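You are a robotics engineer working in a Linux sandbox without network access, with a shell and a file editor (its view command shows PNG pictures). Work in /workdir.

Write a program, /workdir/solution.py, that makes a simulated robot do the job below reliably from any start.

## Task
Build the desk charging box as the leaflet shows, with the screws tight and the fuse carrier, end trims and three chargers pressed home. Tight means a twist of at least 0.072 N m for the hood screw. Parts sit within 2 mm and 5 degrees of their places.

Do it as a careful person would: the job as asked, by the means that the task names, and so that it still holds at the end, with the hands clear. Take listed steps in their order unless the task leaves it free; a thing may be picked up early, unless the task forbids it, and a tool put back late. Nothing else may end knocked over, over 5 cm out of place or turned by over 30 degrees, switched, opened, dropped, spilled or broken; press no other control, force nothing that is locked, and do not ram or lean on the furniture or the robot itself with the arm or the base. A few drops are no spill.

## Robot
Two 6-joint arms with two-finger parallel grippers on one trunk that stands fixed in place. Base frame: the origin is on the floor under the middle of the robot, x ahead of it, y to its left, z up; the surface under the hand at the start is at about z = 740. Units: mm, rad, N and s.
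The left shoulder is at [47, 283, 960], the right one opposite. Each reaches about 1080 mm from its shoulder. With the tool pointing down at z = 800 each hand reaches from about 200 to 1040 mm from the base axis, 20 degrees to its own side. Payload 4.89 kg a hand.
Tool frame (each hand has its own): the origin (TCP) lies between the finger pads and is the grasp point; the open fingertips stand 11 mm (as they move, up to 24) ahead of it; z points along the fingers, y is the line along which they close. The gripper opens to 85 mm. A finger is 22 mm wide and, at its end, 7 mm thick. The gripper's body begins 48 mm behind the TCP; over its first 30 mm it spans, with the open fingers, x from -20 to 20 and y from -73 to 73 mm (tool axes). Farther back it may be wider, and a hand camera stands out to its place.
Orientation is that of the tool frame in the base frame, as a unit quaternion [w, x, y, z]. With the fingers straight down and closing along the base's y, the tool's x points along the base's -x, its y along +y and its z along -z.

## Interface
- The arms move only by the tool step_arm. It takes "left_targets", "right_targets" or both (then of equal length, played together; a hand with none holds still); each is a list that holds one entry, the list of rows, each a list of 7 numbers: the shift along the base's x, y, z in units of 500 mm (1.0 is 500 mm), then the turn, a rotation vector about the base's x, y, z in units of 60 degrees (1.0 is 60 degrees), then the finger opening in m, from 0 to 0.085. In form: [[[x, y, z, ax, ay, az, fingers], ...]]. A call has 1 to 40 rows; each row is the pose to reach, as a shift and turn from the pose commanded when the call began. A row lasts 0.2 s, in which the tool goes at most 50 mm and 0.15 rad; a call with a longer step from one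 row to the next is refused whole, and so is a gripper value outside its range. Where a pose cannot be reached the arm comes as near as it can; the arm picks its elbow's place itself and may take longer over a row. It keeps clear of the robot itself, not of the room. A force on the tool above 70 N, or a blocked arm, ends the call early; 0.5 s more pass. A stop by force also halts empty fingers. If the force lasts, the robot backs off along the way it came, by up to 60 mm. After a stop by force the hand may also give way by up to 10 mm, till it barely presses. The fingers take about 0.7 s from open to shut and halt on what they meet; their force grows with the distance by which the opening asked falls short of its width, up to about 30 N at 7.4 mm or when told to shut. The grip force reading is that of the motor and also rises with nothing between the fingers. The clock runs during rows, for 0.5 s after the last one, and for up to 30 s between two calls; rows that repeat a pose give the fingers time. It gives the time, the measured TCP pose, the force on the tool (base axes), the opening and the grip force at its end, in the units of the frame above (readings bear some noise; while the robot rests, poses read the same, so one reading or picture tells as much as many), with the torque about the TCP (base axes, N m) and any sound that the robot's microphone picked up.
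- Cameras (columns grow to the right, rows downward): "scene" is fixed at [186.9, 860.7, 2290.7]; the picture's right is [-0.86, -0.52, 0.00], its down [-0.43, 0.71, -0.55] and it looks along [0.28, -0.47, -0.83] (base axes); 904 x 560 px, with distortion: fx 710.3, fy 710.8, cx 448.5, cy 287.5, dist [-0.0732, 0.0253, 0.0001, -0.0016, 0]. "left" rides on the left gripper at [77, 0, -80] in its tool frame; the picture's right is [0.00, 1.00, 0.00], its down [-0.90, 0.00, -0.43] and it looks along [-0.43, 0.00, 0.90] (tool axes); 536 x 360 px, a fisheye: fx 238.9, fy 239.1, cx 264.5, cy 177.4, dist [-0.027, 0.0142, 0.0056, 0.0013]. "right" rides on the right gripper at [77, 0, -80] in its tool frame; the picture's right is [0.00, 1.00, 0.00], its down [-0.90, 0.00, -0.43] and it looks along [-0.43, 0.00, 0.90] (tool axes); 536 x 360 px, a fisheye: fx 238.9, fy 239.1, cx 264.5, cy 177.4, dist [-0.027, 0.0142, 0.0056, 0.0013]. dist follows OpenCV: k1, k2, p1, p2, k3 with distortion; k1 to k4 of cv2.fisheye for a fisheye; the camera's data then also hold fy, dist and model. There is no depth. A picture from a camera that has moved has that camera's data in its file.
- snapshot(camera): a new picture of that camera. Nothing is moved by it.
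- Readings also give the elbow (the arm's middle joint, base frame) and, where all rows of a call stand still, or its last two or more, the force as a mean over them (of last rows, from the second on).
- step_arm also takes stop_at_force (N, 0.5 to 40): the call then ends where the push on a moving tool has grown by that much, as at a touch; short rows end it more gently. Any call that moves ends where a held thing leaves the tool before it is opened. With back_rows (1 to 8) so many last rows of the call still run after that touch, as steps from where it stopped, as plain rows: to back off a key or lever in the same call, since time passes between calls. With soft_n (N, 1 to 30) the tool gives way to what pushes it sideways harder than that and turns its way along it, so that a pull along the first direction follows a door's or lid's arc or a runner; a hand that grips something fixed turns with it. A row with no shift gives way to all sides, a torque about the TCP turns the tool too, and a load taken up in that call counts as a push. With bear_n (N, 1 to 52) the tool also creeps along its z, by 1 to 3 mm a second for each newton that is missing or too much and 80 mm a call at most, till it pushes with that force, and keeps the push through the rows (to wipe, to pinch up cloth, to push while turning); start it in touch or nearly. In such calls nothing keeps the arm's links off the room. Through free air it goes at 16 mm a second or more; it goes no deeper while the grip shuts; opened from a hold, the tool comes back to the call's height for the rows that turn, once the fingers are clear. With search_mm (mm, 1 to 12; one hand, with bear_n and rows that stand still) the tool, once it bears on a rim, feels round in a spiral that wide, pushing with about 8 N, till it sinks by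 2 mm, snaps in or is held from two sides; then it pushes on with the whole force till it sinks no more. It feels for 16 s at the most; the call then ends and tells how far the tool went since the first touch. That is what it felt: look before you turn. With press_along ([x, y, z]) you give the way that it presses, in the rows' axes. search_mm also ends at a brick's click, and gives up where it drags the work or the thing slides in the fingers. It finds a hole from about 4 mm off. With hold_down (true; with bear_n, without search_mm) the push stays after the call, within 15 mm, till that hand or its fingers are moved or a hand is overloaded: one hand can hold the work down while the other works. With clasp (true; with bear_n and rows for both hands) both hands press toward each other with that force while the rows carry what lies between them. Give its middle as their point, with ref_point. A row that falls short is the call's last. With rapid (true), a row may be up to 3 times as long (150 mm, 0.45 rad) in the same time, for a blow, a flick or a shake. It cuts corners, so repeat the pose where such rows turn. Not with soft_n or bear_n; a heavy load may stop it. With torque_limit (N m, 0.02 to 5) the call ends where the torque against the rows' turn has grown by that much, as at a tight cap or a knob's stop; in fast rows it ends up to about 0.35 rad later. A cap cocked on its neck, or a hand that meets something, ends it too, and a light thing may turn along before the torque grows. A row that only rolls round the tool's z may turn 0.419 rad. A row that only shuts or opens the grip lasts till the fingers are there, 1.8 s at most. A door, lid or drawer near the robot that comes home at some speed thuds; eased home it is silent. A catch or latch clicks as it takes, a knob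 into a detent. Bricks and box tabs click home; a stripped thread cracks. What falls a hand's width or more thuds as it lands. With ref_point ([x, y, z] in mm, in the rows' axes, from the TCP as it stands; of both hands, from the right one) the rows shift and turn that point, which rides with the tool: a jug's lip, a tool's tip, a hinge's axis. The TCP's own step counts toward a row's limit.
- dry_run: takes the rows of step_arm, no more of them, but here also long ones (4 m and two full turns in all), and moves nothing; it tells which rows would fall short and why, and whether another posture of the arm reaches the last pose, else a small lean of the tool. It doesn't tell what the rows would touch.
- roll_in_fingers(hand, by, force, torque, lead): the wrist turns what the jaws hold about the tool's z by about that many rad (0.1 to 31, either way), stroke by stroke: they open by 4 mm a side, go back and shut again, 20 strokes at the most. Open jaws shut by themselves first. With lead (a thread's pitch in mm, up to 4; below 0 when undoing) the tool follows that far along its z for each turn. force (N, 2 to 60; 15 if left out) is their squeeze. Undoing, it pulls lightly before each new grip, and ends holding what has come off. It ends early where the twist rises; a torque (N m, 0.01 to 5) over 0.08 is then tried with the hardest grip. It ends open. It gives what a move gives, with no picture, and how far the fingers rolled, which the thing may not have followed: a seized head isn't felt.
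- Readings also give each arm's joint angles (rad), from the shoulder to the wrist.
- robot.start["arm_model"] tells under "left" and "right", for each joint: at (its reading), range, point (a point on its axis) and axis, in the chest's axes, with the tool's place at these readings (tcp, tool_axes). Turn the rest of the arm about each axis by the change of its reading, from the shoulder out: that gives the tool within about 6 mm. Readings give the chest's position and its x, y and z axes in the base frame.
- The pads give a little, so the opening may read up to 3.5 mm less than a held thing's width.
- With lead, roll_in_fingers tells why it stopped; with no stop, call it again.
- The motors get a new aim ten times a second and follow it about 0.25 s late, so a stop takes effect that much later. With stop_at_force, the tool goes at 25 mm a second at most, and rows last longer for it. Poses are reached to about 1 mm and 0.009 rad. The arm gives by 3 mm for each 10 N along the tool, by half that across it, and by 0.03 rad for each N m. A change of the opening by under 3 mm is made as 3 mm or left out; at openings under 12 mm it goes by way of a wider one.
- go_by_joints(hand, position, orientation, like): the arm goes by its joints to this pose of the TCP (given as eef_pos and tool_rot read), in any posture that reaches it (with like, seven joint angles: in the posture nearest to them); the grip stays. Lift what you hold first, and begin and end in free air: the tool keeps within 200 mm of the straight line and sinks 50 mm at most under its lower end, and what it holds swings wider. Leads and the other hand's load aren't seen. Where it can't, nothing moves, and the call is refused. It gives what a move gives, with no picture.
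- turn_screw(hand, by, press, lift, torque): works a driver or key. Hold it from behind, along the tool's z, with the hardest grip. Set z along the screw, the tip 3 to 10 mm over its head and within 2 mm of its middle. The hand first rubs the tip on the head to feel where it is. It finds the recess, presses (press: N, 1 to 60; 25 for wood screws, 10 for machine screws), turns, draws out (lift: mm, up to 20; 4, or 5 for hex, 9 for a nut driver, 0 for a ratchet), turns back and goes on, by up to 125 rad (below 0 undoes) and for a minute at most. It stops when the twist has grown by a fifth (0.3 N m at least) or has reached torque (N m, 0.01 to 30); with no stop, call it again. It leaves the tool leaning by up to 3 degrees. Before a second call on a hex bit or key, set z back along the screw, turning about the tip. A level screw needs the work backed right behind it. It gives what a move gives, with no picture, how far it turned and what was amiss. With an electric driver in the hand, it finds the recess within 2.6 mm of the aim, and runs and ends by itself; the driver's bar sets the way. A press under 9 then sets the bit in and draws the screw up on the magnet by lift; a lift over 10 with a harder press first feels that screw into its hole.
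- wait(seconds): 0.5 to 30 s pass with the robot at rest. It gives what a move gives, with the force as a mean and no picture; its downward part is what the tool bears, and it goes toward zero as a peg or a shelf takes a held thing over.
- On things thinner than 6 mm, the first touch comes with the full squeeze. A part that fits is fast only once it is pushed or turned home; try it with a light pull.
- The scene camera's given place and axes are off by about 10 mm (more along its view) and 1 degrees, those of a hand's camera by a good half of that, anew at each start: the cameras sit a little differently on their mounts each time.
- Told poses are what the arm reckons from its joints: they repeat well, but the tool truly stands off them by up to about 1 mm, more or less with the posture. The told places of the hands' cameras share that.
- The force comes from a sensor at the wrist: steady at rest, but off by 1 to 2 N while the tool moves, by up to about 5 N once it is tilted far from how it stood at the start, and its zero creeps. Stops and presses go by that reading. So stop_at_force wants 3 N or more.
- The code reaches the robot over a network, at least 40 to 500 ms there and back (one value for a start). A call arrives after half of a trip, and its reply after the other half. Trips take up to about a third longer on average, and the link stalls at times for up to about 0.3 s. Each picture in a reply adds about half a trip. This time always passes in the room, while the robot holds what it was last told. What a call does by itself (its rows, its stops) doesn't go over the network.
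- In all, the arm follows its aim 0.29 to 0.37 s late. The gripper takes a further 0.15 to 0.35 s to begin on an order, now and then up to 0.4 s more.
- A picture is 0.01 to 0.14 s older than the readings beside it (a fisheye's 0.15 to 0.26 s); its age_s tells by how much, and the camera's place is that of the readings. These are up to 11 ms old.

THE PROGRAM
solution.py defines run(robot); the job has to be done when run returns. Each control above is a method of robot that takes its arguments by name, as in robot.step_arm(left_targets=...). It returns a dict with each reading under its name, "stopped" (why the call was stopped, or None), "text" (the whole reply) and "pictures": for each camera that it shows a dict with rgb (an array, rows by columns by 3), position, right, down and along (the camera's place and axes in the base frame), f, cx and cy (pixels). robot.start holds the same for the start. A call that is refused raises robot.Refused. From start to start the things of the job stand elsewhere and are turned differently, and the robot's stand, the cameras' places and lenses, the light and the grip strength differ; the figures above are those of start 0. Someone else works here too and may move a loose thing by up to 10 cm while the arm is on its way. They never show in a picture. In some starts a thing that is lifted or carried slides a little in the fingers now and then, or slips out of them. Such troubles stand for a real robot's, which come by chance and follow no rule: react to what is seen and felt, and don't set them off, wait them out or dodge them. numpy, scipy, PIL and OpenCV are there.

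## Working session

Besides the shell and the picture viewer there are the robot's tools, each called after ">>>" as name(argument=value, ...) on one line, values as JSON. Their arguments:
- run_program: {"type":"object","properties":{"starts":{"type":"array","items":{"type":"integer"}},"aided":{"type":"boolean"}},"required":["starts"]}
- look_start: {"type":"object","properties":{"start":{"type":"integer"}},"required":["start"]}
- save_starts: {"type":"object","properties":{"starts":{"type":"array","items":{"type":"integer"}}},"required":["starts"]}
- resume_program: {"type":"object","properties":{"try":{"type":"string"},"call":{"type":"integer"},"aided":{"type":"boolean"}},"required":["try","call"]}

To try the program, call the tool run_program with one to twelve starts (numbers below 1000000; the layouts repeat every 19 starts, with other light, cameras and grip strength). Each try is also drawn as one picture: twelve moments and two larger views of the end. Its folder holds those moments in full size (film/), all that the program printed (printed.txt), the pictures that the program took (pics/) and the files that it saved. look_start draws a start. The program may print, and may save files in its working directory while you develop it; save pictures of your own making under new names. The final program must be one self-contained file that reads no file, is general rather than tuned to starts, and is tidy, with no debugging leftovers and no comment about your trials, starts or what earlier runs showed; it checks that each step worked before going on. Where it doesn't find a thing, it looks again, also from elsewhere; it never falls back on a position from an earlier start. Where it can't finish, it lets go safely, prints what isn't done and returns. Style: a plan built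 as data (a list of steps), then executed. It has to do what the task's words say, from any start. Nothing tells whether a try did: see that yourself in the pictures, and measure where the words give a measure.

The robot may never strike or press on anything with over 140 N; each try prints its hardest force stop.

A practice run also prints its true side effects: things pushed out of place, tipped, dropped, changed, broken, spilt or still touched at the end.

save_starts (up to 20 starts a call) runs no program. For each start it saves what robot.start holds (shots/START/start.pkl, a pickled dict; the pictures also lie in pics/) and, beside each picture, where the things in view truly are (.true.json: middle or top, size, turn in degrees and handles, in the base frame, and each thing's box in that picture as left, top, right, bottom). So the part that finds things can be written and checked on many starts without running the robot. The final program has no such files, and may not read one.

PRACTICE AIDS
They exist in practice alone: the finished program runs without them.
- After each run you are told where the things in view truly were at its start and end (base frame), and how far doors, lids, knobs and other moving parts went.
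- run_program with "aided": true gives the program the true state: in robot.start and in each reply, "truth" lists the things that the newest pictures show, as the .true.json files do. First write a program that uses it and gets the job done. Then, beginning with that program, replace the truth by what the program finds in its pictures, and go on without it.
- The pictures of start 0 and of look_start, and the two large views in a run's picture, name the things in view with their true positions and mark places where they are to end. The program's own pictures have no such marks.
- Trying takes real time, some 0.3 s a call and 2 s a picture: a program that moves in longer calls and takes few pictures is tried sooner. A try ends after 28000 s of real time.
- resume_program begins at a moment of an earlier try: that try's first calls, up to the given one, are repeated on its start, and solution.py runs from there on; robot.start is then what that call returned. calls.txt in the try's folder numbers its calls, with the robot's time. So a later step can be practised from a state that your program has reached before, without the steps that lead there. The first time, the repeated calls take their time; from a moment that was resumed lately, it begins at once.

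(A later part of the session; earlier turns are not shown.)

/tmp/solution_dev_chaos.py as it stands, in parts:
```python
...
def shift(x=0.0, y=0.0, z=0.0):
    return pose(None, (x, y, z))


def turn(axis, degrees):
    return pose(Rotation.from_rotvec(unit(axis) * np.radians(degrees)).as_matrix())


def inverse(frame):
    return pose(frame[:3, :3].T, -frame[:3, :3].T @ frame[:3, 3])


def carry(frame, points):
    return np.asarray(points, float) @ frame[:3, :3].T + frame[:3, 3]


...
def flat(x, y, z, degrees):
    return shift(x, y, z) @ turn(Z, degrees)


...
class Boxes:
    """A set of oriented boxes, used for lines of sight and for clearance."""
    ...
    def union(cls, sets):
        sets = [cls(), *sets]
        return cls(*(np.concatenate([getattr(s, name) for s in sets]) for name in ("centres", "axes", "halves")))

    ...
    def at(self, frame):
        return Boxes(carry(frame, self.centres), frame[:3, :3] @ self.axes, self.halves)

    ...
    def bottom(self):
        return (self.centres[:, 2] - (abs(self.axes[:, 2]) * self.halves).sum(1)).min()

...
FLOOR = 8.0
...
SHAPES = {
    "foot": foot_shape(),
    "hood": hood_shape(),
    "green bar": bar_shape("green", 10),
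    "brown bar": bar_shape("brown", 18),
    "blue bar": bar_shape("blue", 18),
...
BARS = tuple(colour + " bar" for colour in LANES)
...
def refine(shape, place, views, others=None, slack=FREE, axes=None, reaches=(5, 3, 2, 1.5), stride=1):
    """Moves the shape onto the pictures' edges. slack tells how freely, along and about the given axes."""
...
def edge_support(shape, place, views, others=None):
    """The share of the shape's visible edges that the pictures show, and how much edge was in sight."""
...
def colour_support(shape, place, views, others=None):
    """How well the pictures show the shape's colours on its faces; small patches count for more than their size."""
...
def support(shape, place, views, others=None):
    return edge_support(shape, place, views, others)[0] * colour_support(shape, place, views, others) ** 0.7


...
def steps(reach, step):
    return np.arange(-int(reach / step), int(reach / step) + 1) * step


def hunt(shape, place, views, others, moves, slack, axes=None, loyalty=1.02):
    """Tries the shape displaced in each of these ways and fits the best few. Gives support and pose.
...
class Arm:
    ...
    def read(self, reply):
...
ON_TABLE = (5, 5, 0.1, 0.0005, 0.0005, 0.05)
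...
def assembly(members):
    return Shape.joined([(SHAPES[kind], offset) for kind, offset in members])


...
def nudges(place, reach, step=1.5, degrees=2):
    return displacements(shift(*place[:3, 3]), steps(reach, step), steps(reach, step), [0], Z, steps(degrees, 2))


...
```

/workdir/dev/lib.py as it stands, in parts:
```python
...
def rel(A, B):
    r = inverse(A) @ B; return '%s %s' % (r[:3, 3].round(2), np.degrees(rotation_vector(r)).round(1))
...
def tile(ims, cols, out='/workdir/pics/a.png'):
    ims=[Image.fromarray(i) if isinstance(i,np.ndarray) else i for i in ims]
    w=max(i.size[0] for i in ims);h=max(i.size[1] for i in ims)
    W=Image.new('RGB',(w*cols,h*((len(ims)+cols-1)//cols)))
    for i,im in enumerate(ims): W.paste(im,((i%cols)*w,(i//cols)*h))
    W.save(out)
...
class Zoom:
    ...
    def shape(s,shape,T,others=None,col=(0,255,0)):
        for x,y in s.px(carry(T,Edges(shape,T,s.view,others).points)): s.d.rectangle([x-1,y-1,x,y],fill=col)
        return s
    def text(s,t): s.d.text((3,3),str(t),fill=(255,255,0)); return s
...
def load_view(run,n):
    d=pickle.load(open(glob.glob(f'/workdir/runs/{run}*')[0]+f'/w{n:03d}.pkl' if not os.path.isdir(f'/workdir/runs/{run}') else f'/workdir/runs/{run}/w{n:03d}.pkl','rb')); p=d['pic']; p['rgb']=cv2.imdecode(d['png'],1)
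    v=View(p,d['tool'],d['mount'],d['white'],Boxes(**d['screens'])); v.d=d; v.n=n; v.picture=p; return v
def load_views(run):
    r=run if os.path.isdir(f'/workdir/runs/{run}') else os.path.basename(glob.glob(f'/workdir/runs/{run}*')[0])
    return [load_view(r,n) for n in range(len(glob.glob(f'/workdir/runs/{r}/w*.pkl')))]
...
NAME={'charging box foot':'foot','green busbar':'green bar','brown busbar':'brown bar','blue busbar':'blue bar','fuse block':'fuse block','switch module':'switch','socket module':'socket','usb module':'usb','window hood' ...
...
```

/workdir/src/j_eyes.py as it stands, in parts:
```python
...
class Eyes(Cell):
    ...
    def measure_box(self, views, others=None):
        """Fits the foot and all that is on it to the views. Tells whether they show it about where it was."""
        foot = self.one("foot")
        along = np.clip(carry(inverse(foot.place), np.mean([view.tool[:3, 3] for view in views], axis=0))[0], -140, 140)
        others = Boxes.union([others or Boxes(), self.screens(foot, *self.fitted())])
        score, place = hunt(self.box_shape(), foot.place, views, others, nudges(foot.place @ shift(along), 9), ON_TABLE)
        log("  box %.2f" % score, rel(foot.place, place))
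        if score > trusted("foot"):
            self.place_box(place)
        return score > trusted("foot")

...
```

```bash
cd /workdir; cat src/e_fit.py | sed -n 1,330p
```

```text
# ---------------------------------------------------------------- fitting shapes to pictures

# Ranges of log(red / green), log(green / blue) and brightness, with the table's grey as the unit.
COLOURS = {
    "black": ((-0.09, 0.22), (-0.11, 0.35), (0.0, 0.55)),
    "hole": ((-2.0, 2.0), (-2.0, 2.0), (0.0, 0.55)),
    "blue": ((-1.5, -0.12), (-1.2, -0.30), (0.25, 2.5)),
    "green": ((-1.5, -0.10), (0.35, 1.2), (0.3, 2.5)),
    "brown": ((0.30, 0.60), (0.12, 0.60), (0.3, 1.05)),
    "orange": ((0.52, 1.6), (0.36, 2.0), (0.3, 2.5)),
    "red": ((0.55, 2.0), (-0.15, 0.2), (0.3, 2.5)),
    "grey": ((-0.03, 0.14), (-0.06, 0.19), (0.45, 1.25)),
    "white": ((-0.02, 0.11), (-0.02, 0.15), (0.65, 3.0)),
    "steel": ((-0.05, 0.35), (-0.06, 0.2), (0.35, 2.0)),
    "brass": ((0.12, 0.6), (0.55, 2.5), (0.15, 2.5)),
    "copper": ((-0.5, 0.7), (-0.7, 0.9), (0.25, 2.5)),
    "wood": ((0.12, 0.25), (0.22, 0.45), (0.4, 1.5)),
}


def likeness(colours, name):
    """From 0 to 1, how well each colour fits the named one."""
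    logs = np.log(colours + 0.04)
    features = logs[..., 0] - logs[..., 1], logs[..., 1] - logs[..., 2], colours.max(-1)
    excess = sum((np.maximum(0, np.maximum(low - value, value - high)) / soft) ** 2
                 for value, (low, high), soft in zip(features, COLOURS[name], (0.06, 0.07, 0.13)))
    return np.exp(-excess)


class View:
    """One picture of a hand camera, with where it was taken from and what of the robot stood in it."""

    def __init__(self, picture, tool, mount, white, screens):
        self.lens = Lens(picture)
        self.tool = tool
        self.camera = tool @ mount
        self.eye = self.camera[:3, 3]
        self.into = inverse(self.camera)
        self.image = picture["rgb"].astype(np.float32)
        self.white = np.asarray(white, np.float32)
        self.screens = screens

    def project(self, points):
        return self.lens.project(carry(self.into, points))

    def rays(self, pixels):
        return self.lens.rays(pixels) @ self.camera[:3, :3].T

    def sees(self, points, others=None):
        seen = self.lens.covers(self.project(points))
        for boxes in (self.screens, others):
            if boxes is not None:
                seen[seen] = ~boxes.hide(self.eye, points[seen])
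        return seen

    def colours(self, points):
        """Colours at these points, scaled so that the table reads (1, 1, 1)."""
        return sample(self.image, self.project(points)) / self.white


class Edges:
    """The edge points of a placed shape that one view shows, in the shape's frame."""

    def __init__(self, shape, place, view, others=None, stride=1):
        eye = carry(inverse(place), view.eye)
        points, alongs, outs, radii, marks = (
            values[::stride] for values in (shape.points, shape.alongs, shape.outs, shape.radii, shape.marks))
        lifted = points + 0.25 * outs
        seen = marks > 0
        if radii.any():
            core = points - outs * (radii * np.sqrt(2))[:, None]
            sideways = unit(np.cross(alongs, core - eye))
            facing = (sideways * outs).sum(1)
            points = core + sideways * (np.sign(facing) * radii)[:, None]
            seen &= (radii == 0) | (abs(facing) > 0.7)
        seen[seen] = view.sees(carry(place, lifted[seen]), others)
        seen[seen] = ~shape.boxes.hide(eye, lifted[seen])
        self.view, self.points = view, points[seen]
        relative = view.into @ place
        alongs = alongs[seen] @ relative[:3, :3].T
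        self.pixels, self.normals, length = view.lens.line(carry(relative, self.points), alongs)
        self.weight = np.minimum(1, length * shape.spacing * stride / 2) * marks[seen]

    def match(self, reach):
        """Finds the picture's edges nearby: their offsets in pixels and how clear they are."""
        offsets, values, slope = profiles(self.view.image, self.pixels, self.normals, reach)
        self.places, heights = peaks(offsets, np.linalg.norm(slope, axis=2))
        contrast = heights / (1.2 + 0.012 * values[:, 1:-1].mean(2))
        self.quality = contrast ** 2 / (contrast ** 2 + 4)
        return self


def matched_edges(shape, place, views, others, reach, stride=1):
    every = [Edges(shape, place, view, others, stride) for view in views]
    return [edges.match(reach) for edges in every if len(edges.points) > 2]


FREE = (20, 20, 20, 0.5, 0.5, 0.5)
LYING = (20, 20, 0.02, 1e-4, 1e-4, 0.5)


def refine(shape, place, views, others=None, slack=FREE, axes=None, reaches=(5, 3, 2, 1.5), stride=1):
    """Moves the shape onto the pictures' edges. slack tells how freely, along and about the given axes."""
    first = place
    axes = np.eye(3) if axes is None else axes[:3, :3]
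    stiffness = np.diag(1 / np.square(slack)) * 2
    for reach in reaches:
        data = matched_edges(shape, place, views, others, reach, stride)
        if not data:
            break
        for spread in (0.6 * reach, 0.4 * reach, 0.3 * reach):
            pivot = pose(axes, carry(place, shape.middle))
            drift = inverse(pivot) @ place @ inverse(first) @ pivot
            system, target = stiffness.copy(), -stiffness @ np.r_[drift[:3, 3], rotation_vector(drift)]
            for edges in data:
                view, normals, weight = edges.view, edges.normals, edges.weight
                points = carry(place, edges.points)
                seen = carry(view.into, points)
                misses = edges.places - ((view.lens.project(seen) - edges.pixels) * normals).sum(1)[:, None]
                trust = edges.quality / (1 + (misses / spread) ** 2) ** 2
                best = (np.arange(len(trust)), trust.argmax(1))
                pull = view.lens.slope(seen, normals) @ view.into[:3, :3] @ axes
                rows = np.c_[pull, np.cross((points - pivot[:3, 3]) @ axes, pull)]
                system += rows.T @ (rows * (weight * trust[best])[:, None])
                target += rows.T @ (weight * trust[best] * misses[best])
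            place = pivot @ twist(np.linalg.solve(system, target)) @ inverse(pivot) @ place
    return place


def edge_support(shape, place, views, others=None):
    """The share of the shape's visible edges that the pictures show, and how much edge was in sight."""
    found = total = 0.0
    for edges in matched_edges(shape, place, views, others, 2):
        found += edges.weight @ (edges.quality * np.exp(-(edges.places / 1.2) ** 2)).max(1)
        total += edges.weight.sum()
    return found / (total + 5), total


def facing_skin(shape, place, view, others=None):
    eye = carry(inverse(place), view.eye)
    lifted = shape.skin + 0.25 * shape.normals
    seen = (unit(eye - shape.skin) * shape.normals).sum(1) > 0.2
    seen[seen] = view.sees(carry(place, lifted[seen]), others)
    seen[seen] = ~shape.boxes.hide(eye, lifted[seen])
    return np.flatnonzero(seen)


def colour_support(shape, place, views, others=None):
    """How well the pictures show the shape's colours on its faces; small patches count for more than their size."""
    sums, counts = np.zeros((2, len(shape.colours)))
    for view in views:
        seen = facing_skin(shape, place, view, others)
        colours = view.colours(carry(place, shape.skin[seen]))
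        for index, name in enumerate(shape.colours):
            chosen = shape.tints[seen] == index
            sums[index] += likeness(colours[chosen], name).sum()
            counts[index] += chosen.sum()
    weights = np.sqrt(counts)
    return weights @ (sums / np.maximum(counts, 1)) / (weights.sum() + 0.2)


def support(shape, place, views, others=None):
    return edge_support(shape, place, views, others)[0] * colour_support(shape, place, views, others) ** 0.7


def sphere_points(count):
    height = (np.arange(count) + 0.5) / count
    angle = np.arange(count) * np.pi * (3 - np.sqrt(5))
    return np.stack([np.sqrt(1 - height ** 2) * np.cos(angle), np.sqrt(1 - height ** 2) * np.sin(angle), height], 1)


CUBE_TURNS = Rotation.create_group("O").as_matrix()


class Patch:
    """The piece of a picture round a point, with its edges sorted by direction."""

    def __init__(self, view, point, radius, colours):
        self.view = view
        scale = view.lens.focal[0] / np.linalg.norm(point - view.eye)
        middle, half = view.project(point), 1.25 * (radius + 14) * scale + 4
        self.corner = np.clip(np.round(middle - half), 0, view.lens.size - 8).astype(int)
        far = np.clip(np.round(middle + half), self.corner + 8, view.lens.size).astype(int)
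        image = cv2.GaussianBlur(view.image[self.corner[1]:far[1], self.corner[0]:far[0]], (0, 0), 0.8)
        self.likeness = [likeness(image / view.white, name) for name in colours]
        down, right = np.gradient(image, axis=(0, 1))
        xx, xy, yy = (cv2.GaussianBlur((a * b).sum(2), (0, 0), 1.0)
                      for a, b in ((right, right), (right, down), (down, down)))
        self.angle = np.arctan2(2 * xy, xx - yy) / 2
        contrast = np.hypot(2 * xy, xx - yy) / (1.5 + 0.015 * image.mean(2)) ** 2
        self.strength = contrast / (contrast + 4) * (np.hypot(2 * xy, xx - yy) / (xx + yy + 1e-6)) ** 4
        self.blur = max(1.0, 1.3 * scale)

    def planes(self, point, radius, colour):
        """For edge pixels on or beside the colour: the normal of the plane through eye and edge, and a weight."""
        beside = cv2.dilate(cv2.blur(self.likeness[colour], (3, 3)), np.ones((5, 5)))
        row, column = np.nonzero(self.strength * beside > 0.15)
        pixels, angle = np.c_[column, row] + self.corner, self.angle[row, column]
        rays = self.view.rays(pixels)
        normals = unit(np.cross(rays, self.view.rays(pixels + np.c_[-np.sin(angle), np.cos(angle)])))
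        depth = np.linalg.norm(point - self.view.eye)
        aside = np.linalg.norm(np.cross(rays, point - self.view.eye), axis=1)
        weights = (self.strength * beside)[row, column] * np.exp(-(aside / (radius + 3)) ** 6)
        return normals, weights * self.view.sees(self.view.eye + depth * rays)

    def edge_maps(self):
        bins = np.arange(8) * np.pi / 8
        maps = [self.strength * np.maximum(np.cos(2 * (self.angle - b)), 0) ** 3 for b in bins]
        square = np.ones((2 * int(self.blur / 1.5) + 1,) * 2)
        return np.stack([cv2.GaussianBlur(cv2.dilate(m.astype(np.float32), square), (0, 0), self.blur / 1.5)
                         for m in maps])

    def look_up(self, maps, layers, pixels):
        spot = np.clip(np.round(pixels - self.corner).astype(int), 0, np.array(maps.shape[:0:-1]) - 1)
        return maps[layers, spot[..., 1], spot[..., 0]]


def displacements(pivot, xs, ys, zs, axis=Z, angles=(0,)):
    """Every shift along the pivot's axes combined with every turn about one of them."""
    moves = np.repeat([turn(axis, angle) for angle in angles], len(xs) * len(ys) * len(zs), axis=0)
    moves[:, :3, 3] = np.tile(grid(xs, ys, zs).reshape(-1, 3), (len(angles), 1))
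    return pivot @ moves @ inverse(pivot)


def steps(reach, step):
    return np.arange(-int(reach / step), int(reach / step) + 1) * step


def hunt(shape, place, views, others, moves, slack, axes=None, loyalty=1.02):
    """Tries the shape displaced in each of these ways and fits the best few. Gives support and pose.

    A displaced fit wins only if its support is greater by the factor loyalty.
    """
    lines, length, tints, area = np.zeros(len(moves)), 5.0, np.zeros(len(moves)), 1.0
    for view in views:
        edges, skin = Edges(shape, place, view, others, 2), facing_skin(shape, place, view, others)
        if len(edges.points) < 5 or not len(skin):
            continue
        chosen = slice(None, None, len(edges.points) // 300 + 1)
        skin = skin[np.random.default_rng(0).permutation(len(skin))[:300]]
        points = carry(place, np.r_[edges.points[chosen], shape.skin[skin]])
        nearest = points[np.argsort(np.linalg.norm(points - view.eye, axis=1))[len(points) // 4]]
        travel = np.ptp(moves[:, :3, :3] @ nearest + moves[:, :3, 3], axis=0).max()
        piece = Patch(view, nearest, 2 * shape.radius + travel, shape.colours)
        into = (view.into @ moves).astype(np.float32)
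        pixels = view.lens.project(points.astype(np.float32) @ into[:, :3, :3].transpose(0, 2, 1)
                                   + into[:, None, :3, 3])
        layers = np.round(np.arctan2(*edges.normals[chosen].T[::-1]) * 8 / np.pi).astype(int) % 8
        weights = np.bincount(shape.tints[skin])[shape.tints[skin]] ** -0.5
        lines += piece.look_up(piece.edge_maps(), layers, pixels[:, :len(layers)]) @ edges.weight[chosen]
        tints += piece.look_up(np.stack(piece.likeness), shape.tints[skin], pixels[:, len(layers):]) @ weights
        length, area = length + edges.weight[chosen].sum(), area + weights.sum()
    trials = []
    for index in np.argsort(-lines * tints)[:40]:
        if len(trials) < 3 and all(max(gap(moves[index] @ place, other)) > 3 for other in trials):
            trials.append(moves[index] @ place)
    trials = [refine(shape, trial, views, others, slack, axes, (3, 2, 1.5)) for trial in [place, *trials]]
    scores = [support(shape, trial, views, others) for trial in trials]
    best = int(np.argmax(np.array(scores) * np.r_[loyalty, np.ones(len(scores) - 1)]))
    return scores[best], trials[best]


def dark_spot(place, radius, views, others, reach=3.5):
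    """The middle of a round hole near the origin of a pose, in its xy plane; None if it does not show."""
    offsets = steps(reach + radius + 2, 0.2)
    plane = grid(offsets, offsets, [0])[:, :, 0]
    distance = np.linalg.norm(grid(*[steps(radius + 2, 0.2)] * 2), axis=2)
    disc, ring = (mask.astype(np.float32)
                  for mask in (distance < radius, (distance > radius) & (distance < radius + 2)))
    contrast, count = 0.0, 1e-6
    for view in views:
        points = carry(place, plane.reshape(-1, 3))
        seen = view.sees(points + 0.3 * place[:3, 2], others).reshape(plane.shape[:2]).astype(np.float32)
        light = view.colours(points).mean(1).reshape(seen.shape)
        if seen.mean() > 0.5:
            dark = np.maximum(1 - light / np.median(light[seen > 0]), 0) * seen
            inner, outer = (cv2.matchTemplate(dark, mask, cv2.TM_CCORR)
                            / (cv2.matchTemplate(seen, mask, cv2.TM_CCORR) + 60) for mask in (disc, ring))
            contrast, count = contrast + inner - outer, count + 1
    if np.max(contrast) / count < 0.3:
        return None
    best = np.array(np.unravel_index(contrast.argmax(), contrast.shape))
    return carry(place, (*(best - (len(contrast) - 1) / 2) * 0.2, 0))


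def box_frames(normals, weights, count):
    """The likeliest sets of three square directions for edges that lie in the given planes."""
    normals, weights = normals[weights > 0.05], weights[weights > 0.05]
    stride = len(weights) // 1500 + 1
    normals, weights = normals[::stride].astype(np.float32), weights[::stride].astype(np.float32)

    def votes(directions):
        return np.exp(-(directions.astype(np.float32) @ normals.T / 0.06) ** 2)

    def polish(frame):
        for _ in range(6):
            along = normals @ frame
            axis = abs(along).argmin(1)
            miss = along[np.arange(len(axis)), axis]
            rows, trust = np.cross(frame.T[axis], normals), weights * np.exp(-(miss / 0.08) ** 2)
            step = np.linalg.solve(rows.T @ (rows * trust[:, None]) + 0.3 * np.eye(3), -rows.T @ (trust * miss))
            frame = Rotation.from_rotvec(step).as_matrix() @ frame
        return frame, votes(frame.T).max(0) @ weights

    directions = sphere_points(2500)
    tally = votes(directions) @ weights
    firsts = [Z]
    while len(firsts) < 7:
        firsts.append(directions[tally.argmax()])
        tally[abs(directions @ firsts[-1]) > np.cos(0.2)] = 0
    found = []
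    for first in firsts:
        u = unit(np.cross(first, (0.6, 0.7, 0.1)))
        angles = np.radians(np.arange(0, 180, 2))[:, None]
        circle = np.cos(angles) * u + np.sin(angles) * np.cross(first, u)
        seen = votes(circle)
        tally = np.maximum(np.maximum(seen[:45], seen[45:]), votes(first[None])) @ weights
        for _ in range(2):
            best = tally.argmax()
            frame = np.column_stack([circle[best], circle[best + 45], first])
            found.append((frame, np.inf) if first is Z else polish(frame))
            tally[np.arange(best - 6, best + 7) % 45] = 0
    frames = []
    for frame, _ in sorted(found, key=lambda item: -item[1]):
        if all(abs(frame.T @ other).max(1).min() < np.cos(0.1) for other in frames):
            frames.append(frame)
    return frames[:count]
```

```bash
cd /workdir; cat > /tmp/t1.py <<'E'
exec(open('/workdir/dev/lib.py').read())
for run in ('040_start114','040_start126','040_start128'):
    V=load_views(run); last=None; print(run,len(V))
    for v in V:
        T={NAME.get(t['name']):t for t in v.d['truth'] or []}
        if 'foot' in T:
            f=T['foot']; F=flat(*f['centre'][:2],740,f['yaw'])
            s=' '.join('%s %s y%.0f t%.0f'%(k,carry(inverse(F),T[k]['centre']).round(0),(T[k]['yaw']-f['yaw']+90)%180-90,T[k]['tilt']) for k in BARS if k in T and np.linalg.norm(carry(inverse(F),T[k]['centre'])[1])<70)
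            s='foot %s %s'%(np.round(f['centre'][:2]),s)
            if s!=last: print('  ',v.n,v.d['call'],s)
            last=s
E
python3 /tmp/t1.py; grep -v "step_arm\|picture\|settle\|wait" runs/040_start128/log.txt | awk '/STEP fit blue/{f=1} f' | cut -c1-130 | head -40
```

```text
040_start114 82
   0 3 foot [672.   4.] 
   50 137 foot [672.   4.] green bar [33. 11. 13.] y0 t21
   66 177 foot [672.   4.] green bar [33. 13. 13.] y0 t25
   80 222 foot [672.   4.] green bar [33. 12. 13.] y0 t13
040_start126 91
   0 3 foot [556. -13.] 
   52 134 foot [556. -13.] green bar [34.  1. 13.] y0 t24
   61 160 foot [520.  39.] green bar [35.  1. 13.] y0 t25
   64 179 foot [524.  38.] green bar [34.  0. 13.] y0 t25
   67 194 foot [525.  38.] green bar [34.  0. 13.] y0 t25
   73 219 foot [528.  36.] green bar [35.  0. 13.] y0 t25
   76 235 foot [535.  34.] green bar [34.  1. 13.] y0 t25
   79 253 foot [542.  32.] green bar [35.  0. 13.] y0 t25
040_start128 151
   0 3 foot [659.  15.] 
   74 189 foot [659.  15.] green bar [35. -1. 59.] y0 t0
   75 194 foot [659.  15.] green bar [35. -1. 23.] y1 t0
   76 205 foot [659.  15.] green bar [35.  0. 13.] y0 t0
   91 253 foot [659.  15.] green bar [35.  0. 13.] y0 t0 brown bar [ 36. -13.  63.] y0 t1
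   92 256 foot [659.  15.] green bar [35.  0. 13.] y0 t0 brown bar [ 34. -13.  27.] y0 t1
   93 266 foot [659.  15.] green bar [35.  0. 13.] y0 t0 brown bar [ 35. -13.  17.] y0 t0
   101 300 foot [659.  15.] green bar [35.  0. 13.] y0 t0 brown bar [ 35. -13.  17.] y0 t0 blue bar [34. 12. 17.] y0 t0
   107 326 foot [659.  15.] green bar [35.  0. 13.] y0 t0 brown bar [ 35. -13.  17.] y0 t0 blue bar [34. 14. 17.] y0 t13
   110 337 foot [659.  15.] green bar [35.  0. 13.] y0 t0 brown bar [ 35. -13.  17.] y0 t0 blue bar [34. 14. 17.] y0 t25
   134 437 foot [655.  15.] green bar [35. -0. 13.] y0 t0 brown bar [ 35. -12.  17.] y0 t0 blue bar [34. 15. 17.] y0 t25
   137 447 foot [655.  15.] green bar [35. -0. 13.] y0 t0 brown bar [ 35. -12.  17.] y0 t0 blue bar [35. 15. 17.] y0 t25
   140 456 foot [655.  15.] green bar [35. -0. 13.] y0 t0 brown bar [ 35. -12.  17.] y0 t0 blue bar [34. 15. 17.] y0 t25
   143 464 foot [655.  15.] green bar [35. -0. 13.] y0 t0 brown bar [ 35. -12.  17.] y0 t0 blue bar [35. 15. 17.] y0 t25
   149 484 foot [655.  15.] green bar [35. -0. 13.] y0 t0 brown bar [ 35. -12.  17.] y0 t0 blue bar [34. 15. 17.] y0 t25
[278 963s] STEP fit blue bar (34, 12.5, 8.0) 0
[284 974s] examine blue bar 0.54 [819.7  35.5 762. ] y89.9 t0.0
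[284 974s] take blue bar left 5.0 [ 0.   0.  36.4] y-0.0 t180.0 7.0
[286 977s]   confirm 0.71 [ 0.   0.3 -0. ] [-0. -0. -0.]
[296 986s] CHAOS blue bar [673.1 -19.5 793.8] y91.5 t0.2
[296 986s] TROUBLE fit blue bar the blue bar was released (test)
[296 986s] STEP fit blue bar (34, 12.5, 8.0) 1
[298 987s] searching blue bar
[305 999s] large blue bar 0.54 [661.6 -18.8 762. ] y91.4 t0.0
[305 1003s] large blue bar 0.64 [672.8 -19.8 752. ] y91.4 t0.0
[305 1006s] large blue bar 0.64 [672.8 -19.8 752. ] y91.4 t0.0
[305 1009s] large blue bar 0.64 [672.8 -19.8 752. ] y91.4 t0.0
[305 1011s] large blue bar 0.64 [672.8 -19.8 752. ] y91.4 t0.0
[305 1012s] large blue bar 0.64 [672.8 -19.8 752. ] y91.4 t0.0
[313 1028s] examine blue bar 0.51 [671.5 -19.8 752. ] y91.3 t0.0
[313 1029s] take blue bar left 5.0 [ 0.   0.  36.4] y-0.0 t180.0 7.0
[317 1035s]   confirm 0.59 [ 0.   -0.73  0.  ] [ 0. -0. -0.]
[322 1039s] TROUBLE fit blue bar the fingers did not close on the blue bar
[322 1039s] STEP fit blue bar (34, 12.5, 8.0) 2
[330 1050s] examine blue bar 0.74 [663.  -18.4 753.4] y91.3 t45.4
[330 1052s] drag blue bar right [ 35.1 -19.2   0. ] [669.4 -18.2 787.9] y-88.7 t180.0
[332 1055s]   confirm 0.31 [ 0.   -0.46  0.  ] [ 0.  -0.  -0.1]
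[340 1066s] examine blue bar 0.36 [702.  -38.6 756.4] y90.9 t38.6
[340 1067s] take blue bar right 5.0 [-11.4   0.   28.7] y180.0 t150.0 3.0
[342 1070s]   confirm 0.52 [-0.   -0.49 -0.  ] [-0.   0.   0.1]
[347 1075s] TROUBLE fit blue bar the fingers did not close on the blue bar
[347 1075s] STEP fit blue bar (34, 12.5, 8.0) 3
[354 1087s] examine blue bar 0.32 [698.1 -25.4 756.1] y90.6 t38.6
[354 1088s] take blue bar left 5.0 [11.4  0.  28.7] y-0.0 t150.0 7.0
[358 1094s]   confirm 0.38 [-0.    0.06  0.  ] [ 0.  -0.  -0.1]
[363 1099s] TROUBLE fit blue bar the fingers did not close on the blue bar
[363 1099s] STEP fit blue bar (34, 12.5, 8.0) 4
[365 1101s] searching blue bar
[372 1113s] large blue bar 0.39 [678.6 -27.3 762. ] y91.4 t0.0
[372 1117s] large blue bar 0.47 [679.5 -19.8 752. ] y91.4 t0.0
[372 1119s] large blue bar 0.47 [679.5 -19.8 752. ] y91.4 t0.0
[372 1121s] large blue bar 0.52 [663.1 -20.2 764.5] y91.4 t90.0
[372 1123s] large blue bar 0.52 [663.1 -20.2 764.5] y91.4 t90.0
[372 1125s] large blue bar 0.52 [663.1 -20.2 764.5] y91.4 t90.0
[378 1139s] examine blue bar 0.67 [669.1 -19.7 750.1] y91.3 t37.4
```

```bash
cd /workdir; cat > /tmp/t2.py <<'E'
exec(open('/workdir/dev/lib.py').read())
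import sys
run=sys.argv[1]; kind=sys.argv[2]; ims=[]
for n in map(int,sys.argv[3:]):
    v=load_view(run,n); T={NAME.get(t['name']):t for t in v.d['truth']}
    F=[p for k,p in v.d['things'] if k=='foot'][0]
    c=np.array(T[kind]['centre']); print(n, 'eye in foot',carry(inverse(F),v.eye).round(0), 'bar',carry(inverse(F),c).round(1), T[kind])
    P=carry(F,[np.clip(carry(inverse(F),v.eye)[0],-70,140),*carry(inverse(F),c)[1:]])
    ims.append(Zoom(v,P,60,420,gamma=.7).text(n).im)
tile(ims,3)
E
python3 /tmp/t2.py 040_start126 "green bar" 52 53 54 55 56 57
```

```text
52 eye in foot [-40. -17. 268.] bar [32.7  1.2 12.8] {'name': 'green busbar', 'centre': [563.0, 20.0, 753.0], 'size': [253.0, 5.0, 10.0], 'yaw': -104.0, 'tilt': 24, 'foot_top_z': [748.0, 759.0]}
53 eye in foot [ 72. 132. 241.] bar [32.7  1.2 12.8] {'name': 'green busbar', 'centre': [563.0, 20.0, 753.0], 'size': [253.0, 5.0, 10.0], 'yaw': -104.0, 'tilt': 24, 'foot_top_z': [748.0, 759.0]}
54 eye in foot [165. -38. 240.] bar [32.7  1.2 12.8] {'name': 'green busbar', 'centre': [563.0, 20.0, 753.0], 'size': [253.0, 5.0, 10.0], 'yaw': -104.0, 'tilt': 24, 'foot_top_z': [748.0, 759.0]}
55 eye in foot [ 65. 136. 148.] bar [32.7  1.2 12.8] {'name': 'green busbar', 'centre': [563.0, 20.0, 753.0], 'size': [253.0, 5.0, 10.0], 'yaw': -104.0, 'tilt': 24, 'foot_top_z': [748.0, 759.0]}
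56 eye in foot [   7. -131.  147.] bar [32.7  1.2 12.8] {'name': 'green busbar', 'centre': [563.0, 20.0, 753.0], 'size': [253.0, 5.0, 10.0], 'yaw': -104.0, 'tilt': 24, 'foot_top_z': [748.0, 759.0]}
57 eye in foot [-37.  -1. 149.] bar [32.7  1.2 12.8] {'name': 'green busbar', 'centre': [563.0, 20.0, 753.0], 'size': [253.0, 5.0, 10.0], 'yaw': -104.0, 'tilt': 24, 'foot_top_z': [748.0, 759.0]}
```

View /workdir/pics/a.png

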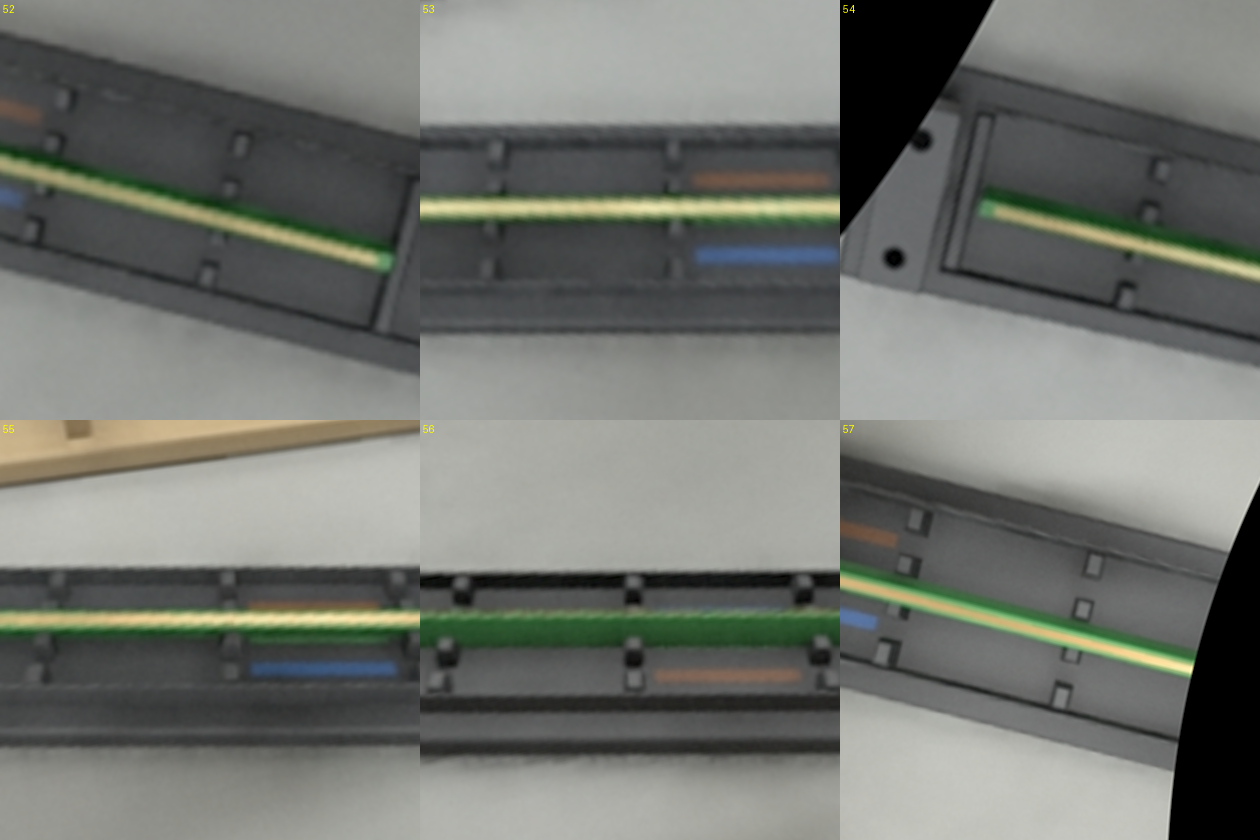

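```bash
cd /workdir; cat > /tmp/t3.py <<'E'
exec(open('/workdir/dev/lib.py').read())
def case(run,kind,ns):
    V=[load_view(run,n) for n in ns]; v=V[-1]
    F=[p for k,p in v.d['things'] if k=='foot'][0]; shape=SHAPES[kind]
    others=Boxes.union([SHAPES[k].boxes.at(p) for k,p in v.d['things'] if k!=kind])
    members=[('foot',(0,0,0))]
    sc,F2=hunt(assembly(tuple(members)),F,V,Boxes(),nudges(F,9),ON_TABLE)
    T=[t for t in v.d['truth'] if NAME.get(t['name'])==kind][0]
    print(run,ns,'eyes',[tuple(carry(inverse(F),w.eye).round(0)) for w in V],'truth',carry(inverse(F2),T['centre']).round(1),T['tilt'],'box %.2f'%sc,rel(F,F2))
    for lane in (-12.5,0,12.5):
        row=[]
        for lean in steps(24,8):
            P=F2@shift(34,lane,FLOOR+3+abs(lean)/32)@turn(X,-lean)@shift(z=-3)
            P=refine(shape,P,V,others,(1,.3,.3,.02,1e-3,1e-3),F2,(2,1.5))
            row.append('%.2f/%.2f'%(edge_support(shape,P,V,others)[0],colour_support(shape,P,V,others)))
        print('   lane',lane,*row)
    for roll in (0,90,-90):
        best=(0,)
        for y in steps(20,2):
            R=turn(X,roll); P=F2@shift(34,y,14.7-shape.bulk.at(R).bottom())@R
            P=refine(shape,P,V,others,(3,1,.3,.02,1e-3,1e-3),F2,(2,1.5))
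            best=max(best,(support(shape,P,V,others),y,edge_support(shape,P,V,others)[0],colour_support(shape,P,V,others)))
        print('   on ribs',roll,np.round(best,2))
case('040_start126','green bar',[55,56]); case('040_start126','green bar',[55,56,57])
case('040_start114','green bar',[53,54]); case('040_start114','green bar',[55,56])
case('040_start128','blue bar',[104,105]); case('040_start128','blue bar',[107,108]);case('040_start128','blue bar',[110,111])
E
python3 /tmp/t3.py; grep -n "picture\|examine" runs/040_start114/log.txt | sed -n 48,62p | cut -c1-90;  grep -n "picture\|examine" runs/040_start128/log.txt | sed -n 105,122p | cut -c1-90
```

```text
040_start126 [55, 56] eyes [(np.float64(65.0), np.float64(136.0), np.float64(148.0)), (np.float64(7.0), np.float64(-131.0), np.float64(147.0))] truth [33.1  1.2 12.6] 24 box 0.63 [-0.4  -0.13  0.11] [-0.  -0.   0.3]
   lane -12.5 0.24/0.52 0.43/0.52 0.48/0.52 0.46/0.53 0.41/0.56 0.45/0.54 0.45/0.52
   lane 0 0.48/0.68 0.50/0.69 0.48/0.69 0.45/0.67 0.69/0.98 0.71/0.98 0.63/0.98
   lane 12.5 0.34/0.52 0.36/0.54 0.36/0.56 0.36/0.58 0.41/0.34 0.41/0.34 0.35/0.33
   on ribs 0 [ 0.5  -6.    0.62  0.72]
   on ribs 90 [ 0.45 12.    0.62  0.62]
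   on ribs -90 [ 0.44 -8.    0.54  0.75]
040_start126 [55, 56, 57] eyes [(np.float64(65.0), np.float64(136.0), np.float64(148.0)), (np.float64(7.0), np.float64(-131.0), np.float64(147.0)), (np.float64(-37.0), np.float64(-1.0), np.float64(149.0))] truth [33.1  1.3 12.7] 24 box 0.64 [-0.42 -0.21  0.07] [-0.  -0.   0.3]
   lane -12.5 0.23/0.53 0.34/0.53 0.40/0.55 0.40/0.57 0.37/0.59 0.38/0.57 0.37/0.53
   lane 0 0.49/0.59 0.50/0.55 0.49/0.61 0.42/0.60 0.61/0.98 0.67/0.98 0.66/0.98
   lane 12.5 0.28/0.55 0.32/0.57 0.34/0.59 0.33/0.62 0.35/0.39 0.36/0.38 0.32/0.38
   on ribs 0 [ 0.46 -6.    0.57  0.73]
   on ribs 90 [ 0.4  14.    0.61  0.56]
   on ribs -90 [ 0.43 -8.    0.55  0.7 ]
040_start114 [53, 54] eyes [(np.float64(-72.0), np.float64(-78.0), np.float64(167.0)), (np.float64(89.0), np.float64(146.0), np.float64(136.0))] truth [33.4 11.5 13. ] 21 box 0.52 [ 0.26  0.16 -0.13] [-0. -0. -0.]
   lane -12.5 0.34/0.56 0.15/0.36 0.32/0.37 0.32/0.37 0.29/0.36 0.22/0.52 0.31/0.52
   lane 0 0.32/0.56 0.32/0.58 0.31/0.56 0.27/0.55 0.24/0.54 0.18/0.53 0.19/0.61
   lane 12.5 0.52/0.96 0.55/0.92 0.54/0.93 0.51/0.92 0.43/0.53 0.45/0.55 0.44/0.52
   on ribs 0 [ 0.48 18.    0.61  0.7 ]
   on ribs 90 [ 0.37 18.    0.41  0.87]
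   on ribs -90 [ 0.42 16.    0.61  0.59]
040_start114 [55, 56] eyes [(np.float64(96.0), np.float64(157.0), np.float64(137.0)), (np.float64(22.0), np.float64(108.0), np.float64(168.0))] truth [33.4 11.4 13. ] 21 box 0.54 [ 0.2   0.22 -0.13] [0.  0.  0.1]
   lane -12.5 0.45/0.25 0.26/0.37 0.29/0.37 0.36/0.39 0.35/0.41 0.31/0.41 0.26/0.58
   lane 0 0.34/0.54 0.33/0.57 0.31/0.59 0.25/0.61 0.25/0.62 0.23/0.63 0.19/0.78
   lane 12.5 0.51/0.98 0.63/0.94 0.66/0.94 0.62/0.95 0.45/0.27 0.45/0.28 0.45/0.22
   on ribs 0 [ 0.49 16.    0.52  0.92]
   on ribs 90 [ 0.33 20.    0.44  0.67]
   on ribs -90 [ 0.44 16.    0.53  0.77]
040_start128 [104, 105] eyes [(np.float64(98.0), np.float64(110.0), np.float64(183.0)), (np.float64(-29.0), np.float64(-125.0), np.float64(153.0))] truth [34.4 11.6 17.2] 0 box 0.38 [-0.11 -0.44 -0.07] [ 0.  -0.   0.1]
   lane -12.5 0.50/0.61 0.61/0.57 0.54/0.57 0.70/0.53 0.54/0.56 0.41/0.54 0.40/0.50
   lane 0 0.34/0.45 0.36/0.16 0.36/0.13 0.35/0.16 0.34/0.31 0.46/0.44 0.51/0.77
   lane 12.5 0.48/0.61 0.54/0.80 0.60/0.96 0.64/0.95 0.42/0.89 0.43/0.94 0.12/0.80
   on ribs 0 [ 0.47 10.    0.52  0.86]
   on ribs 90 [ 0.52 18.    0.6   0.83]
   on ribs -90 [0.44 2.   0.51 0.79]
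040_start128 [107, 108] eyes [(np.float64(-27.0), np.float64(148.0), np.float64(154.0)), (np.float64(99.0), np.float64(-166.0), np.float64(193.0))] truth [34.9 14.  17.2] 13 box 0.37 [-0.59 -0.82 -0.  ] [ 0.  -0.   0.1]
   lane -12.5 0.53/0.57 0.53/0.57 0.59/0.57 0.70/0.57 0.53/0.57 0.36/0.48 0.50/0.42
   lane 0 0.33/0.46 0.38/0.33 0.42/0.17 0.29/0.11 0.33/0.14 0.48/0.19 0.56/0.53
   lane 12.5 0.53/0.50 0.45/0.50 0.42/0.67 0.60/0.77 0.61/0.86 0.70/0.88 0.57/0.77
   on ribs 0 [ 0.36 20.    0.49  0.64]
   on ribs 90 [ 0.51 18.    0.61  0.77]
   on ribs -90 [0.62 8.   0.69 0.84]
040_start128 [110, 111] eyes [(np.float64(40.0), np.float64(-40.0), np.float64(182.0)), (np.float64(116.0), np.float64(141.0), np.float64(182.0))] truth [34.4 13.9 17.1] 25 box 0.40 [-0.1  -0.77  0.08] [ 0. -0.  0.]
   lane -12.5 0.34/0.81 0.43/0.85 0.42/0.85 0.57/0.81 0.52/0.55 0.40/0.48 0.31/0.41
   lane 0 0.27/0.42 0.25/0.36 0.33/0.45 0.30/0.37 0.47/0.50 0.36/0.45 0.52/0.64
   lane 12.5 0.41/0.62 0.43/0.73 0.36/0.53 0.39/0.43 0.43/0.59 0.40/0.83 0.63/0.95
   on ribs 0 [ 0.49 16.    0.55  0.85]
   on ribs 90 [ 0.41 20.    0.64  0.53]
   on ribs -90 [0.36 6.   0.56 0.52]
192:[123 692s]     picture 47 right
193:[123 692s] examine green bar 0.57 [796.6 -14.7 762. ] y89.9 t0.0
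196:[125 695s]     picture 48 right
205:[131 702s]     picture 49 right
215:[137 707s]     picture 50 right
217:[139 710s]     picture 51 right
219:[141 713s]     picture 52 right
227:[143 751s]     picture 53 right
230:[146 757s]     picture 54 right
231:[146 758s] examine green bar 0.44 [688.1 -39.5 740. ] y85.9 t0.0
236:[149 765s]     picture 55 right
238:[151 767s]     picture 56 right
239:[151 768s] examine green bar 0.82 [678.8 -36.4 742.5] y85.9 t42.5
244:[154 774s]     picture 57 right
246:[156 776s]     picture 58 right
456:[294 983s]     picture 100 left
466:[300 989s]     picture 101 left
469:[303 992s]     picture 102 left
471:[305 995s]     picture 103 left
482:[310 1024s]     picture 104 right
485:[313 1028s]     picture 105 right
486:[313 1028s] examine blue bar 0.51 [671.5 -19.8 752. ] y91.3 t0.0
491:[317 1035s]     picture 106 left
504:[326 1044s]     picture 107 left
508:[330 1049s]     picture 108 right
509:[330 1050s] examine blue bar 0.74 [663.  -18.4 753.4] y91.3 t45.4
512:[332 1055s]     picture 109 right
518:[337 1062s]     picture 110 right
521:[340 1065s]     picture 111 right
522:[340 1066s] examine blue bar 0.36 [702.  -38.6 756.4] y90.9 t38.6
525:[342 1070s]     picture 112 right
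538:[351 1080s]     picture 113 right
541:[354 1084s]     picture 114 right
```

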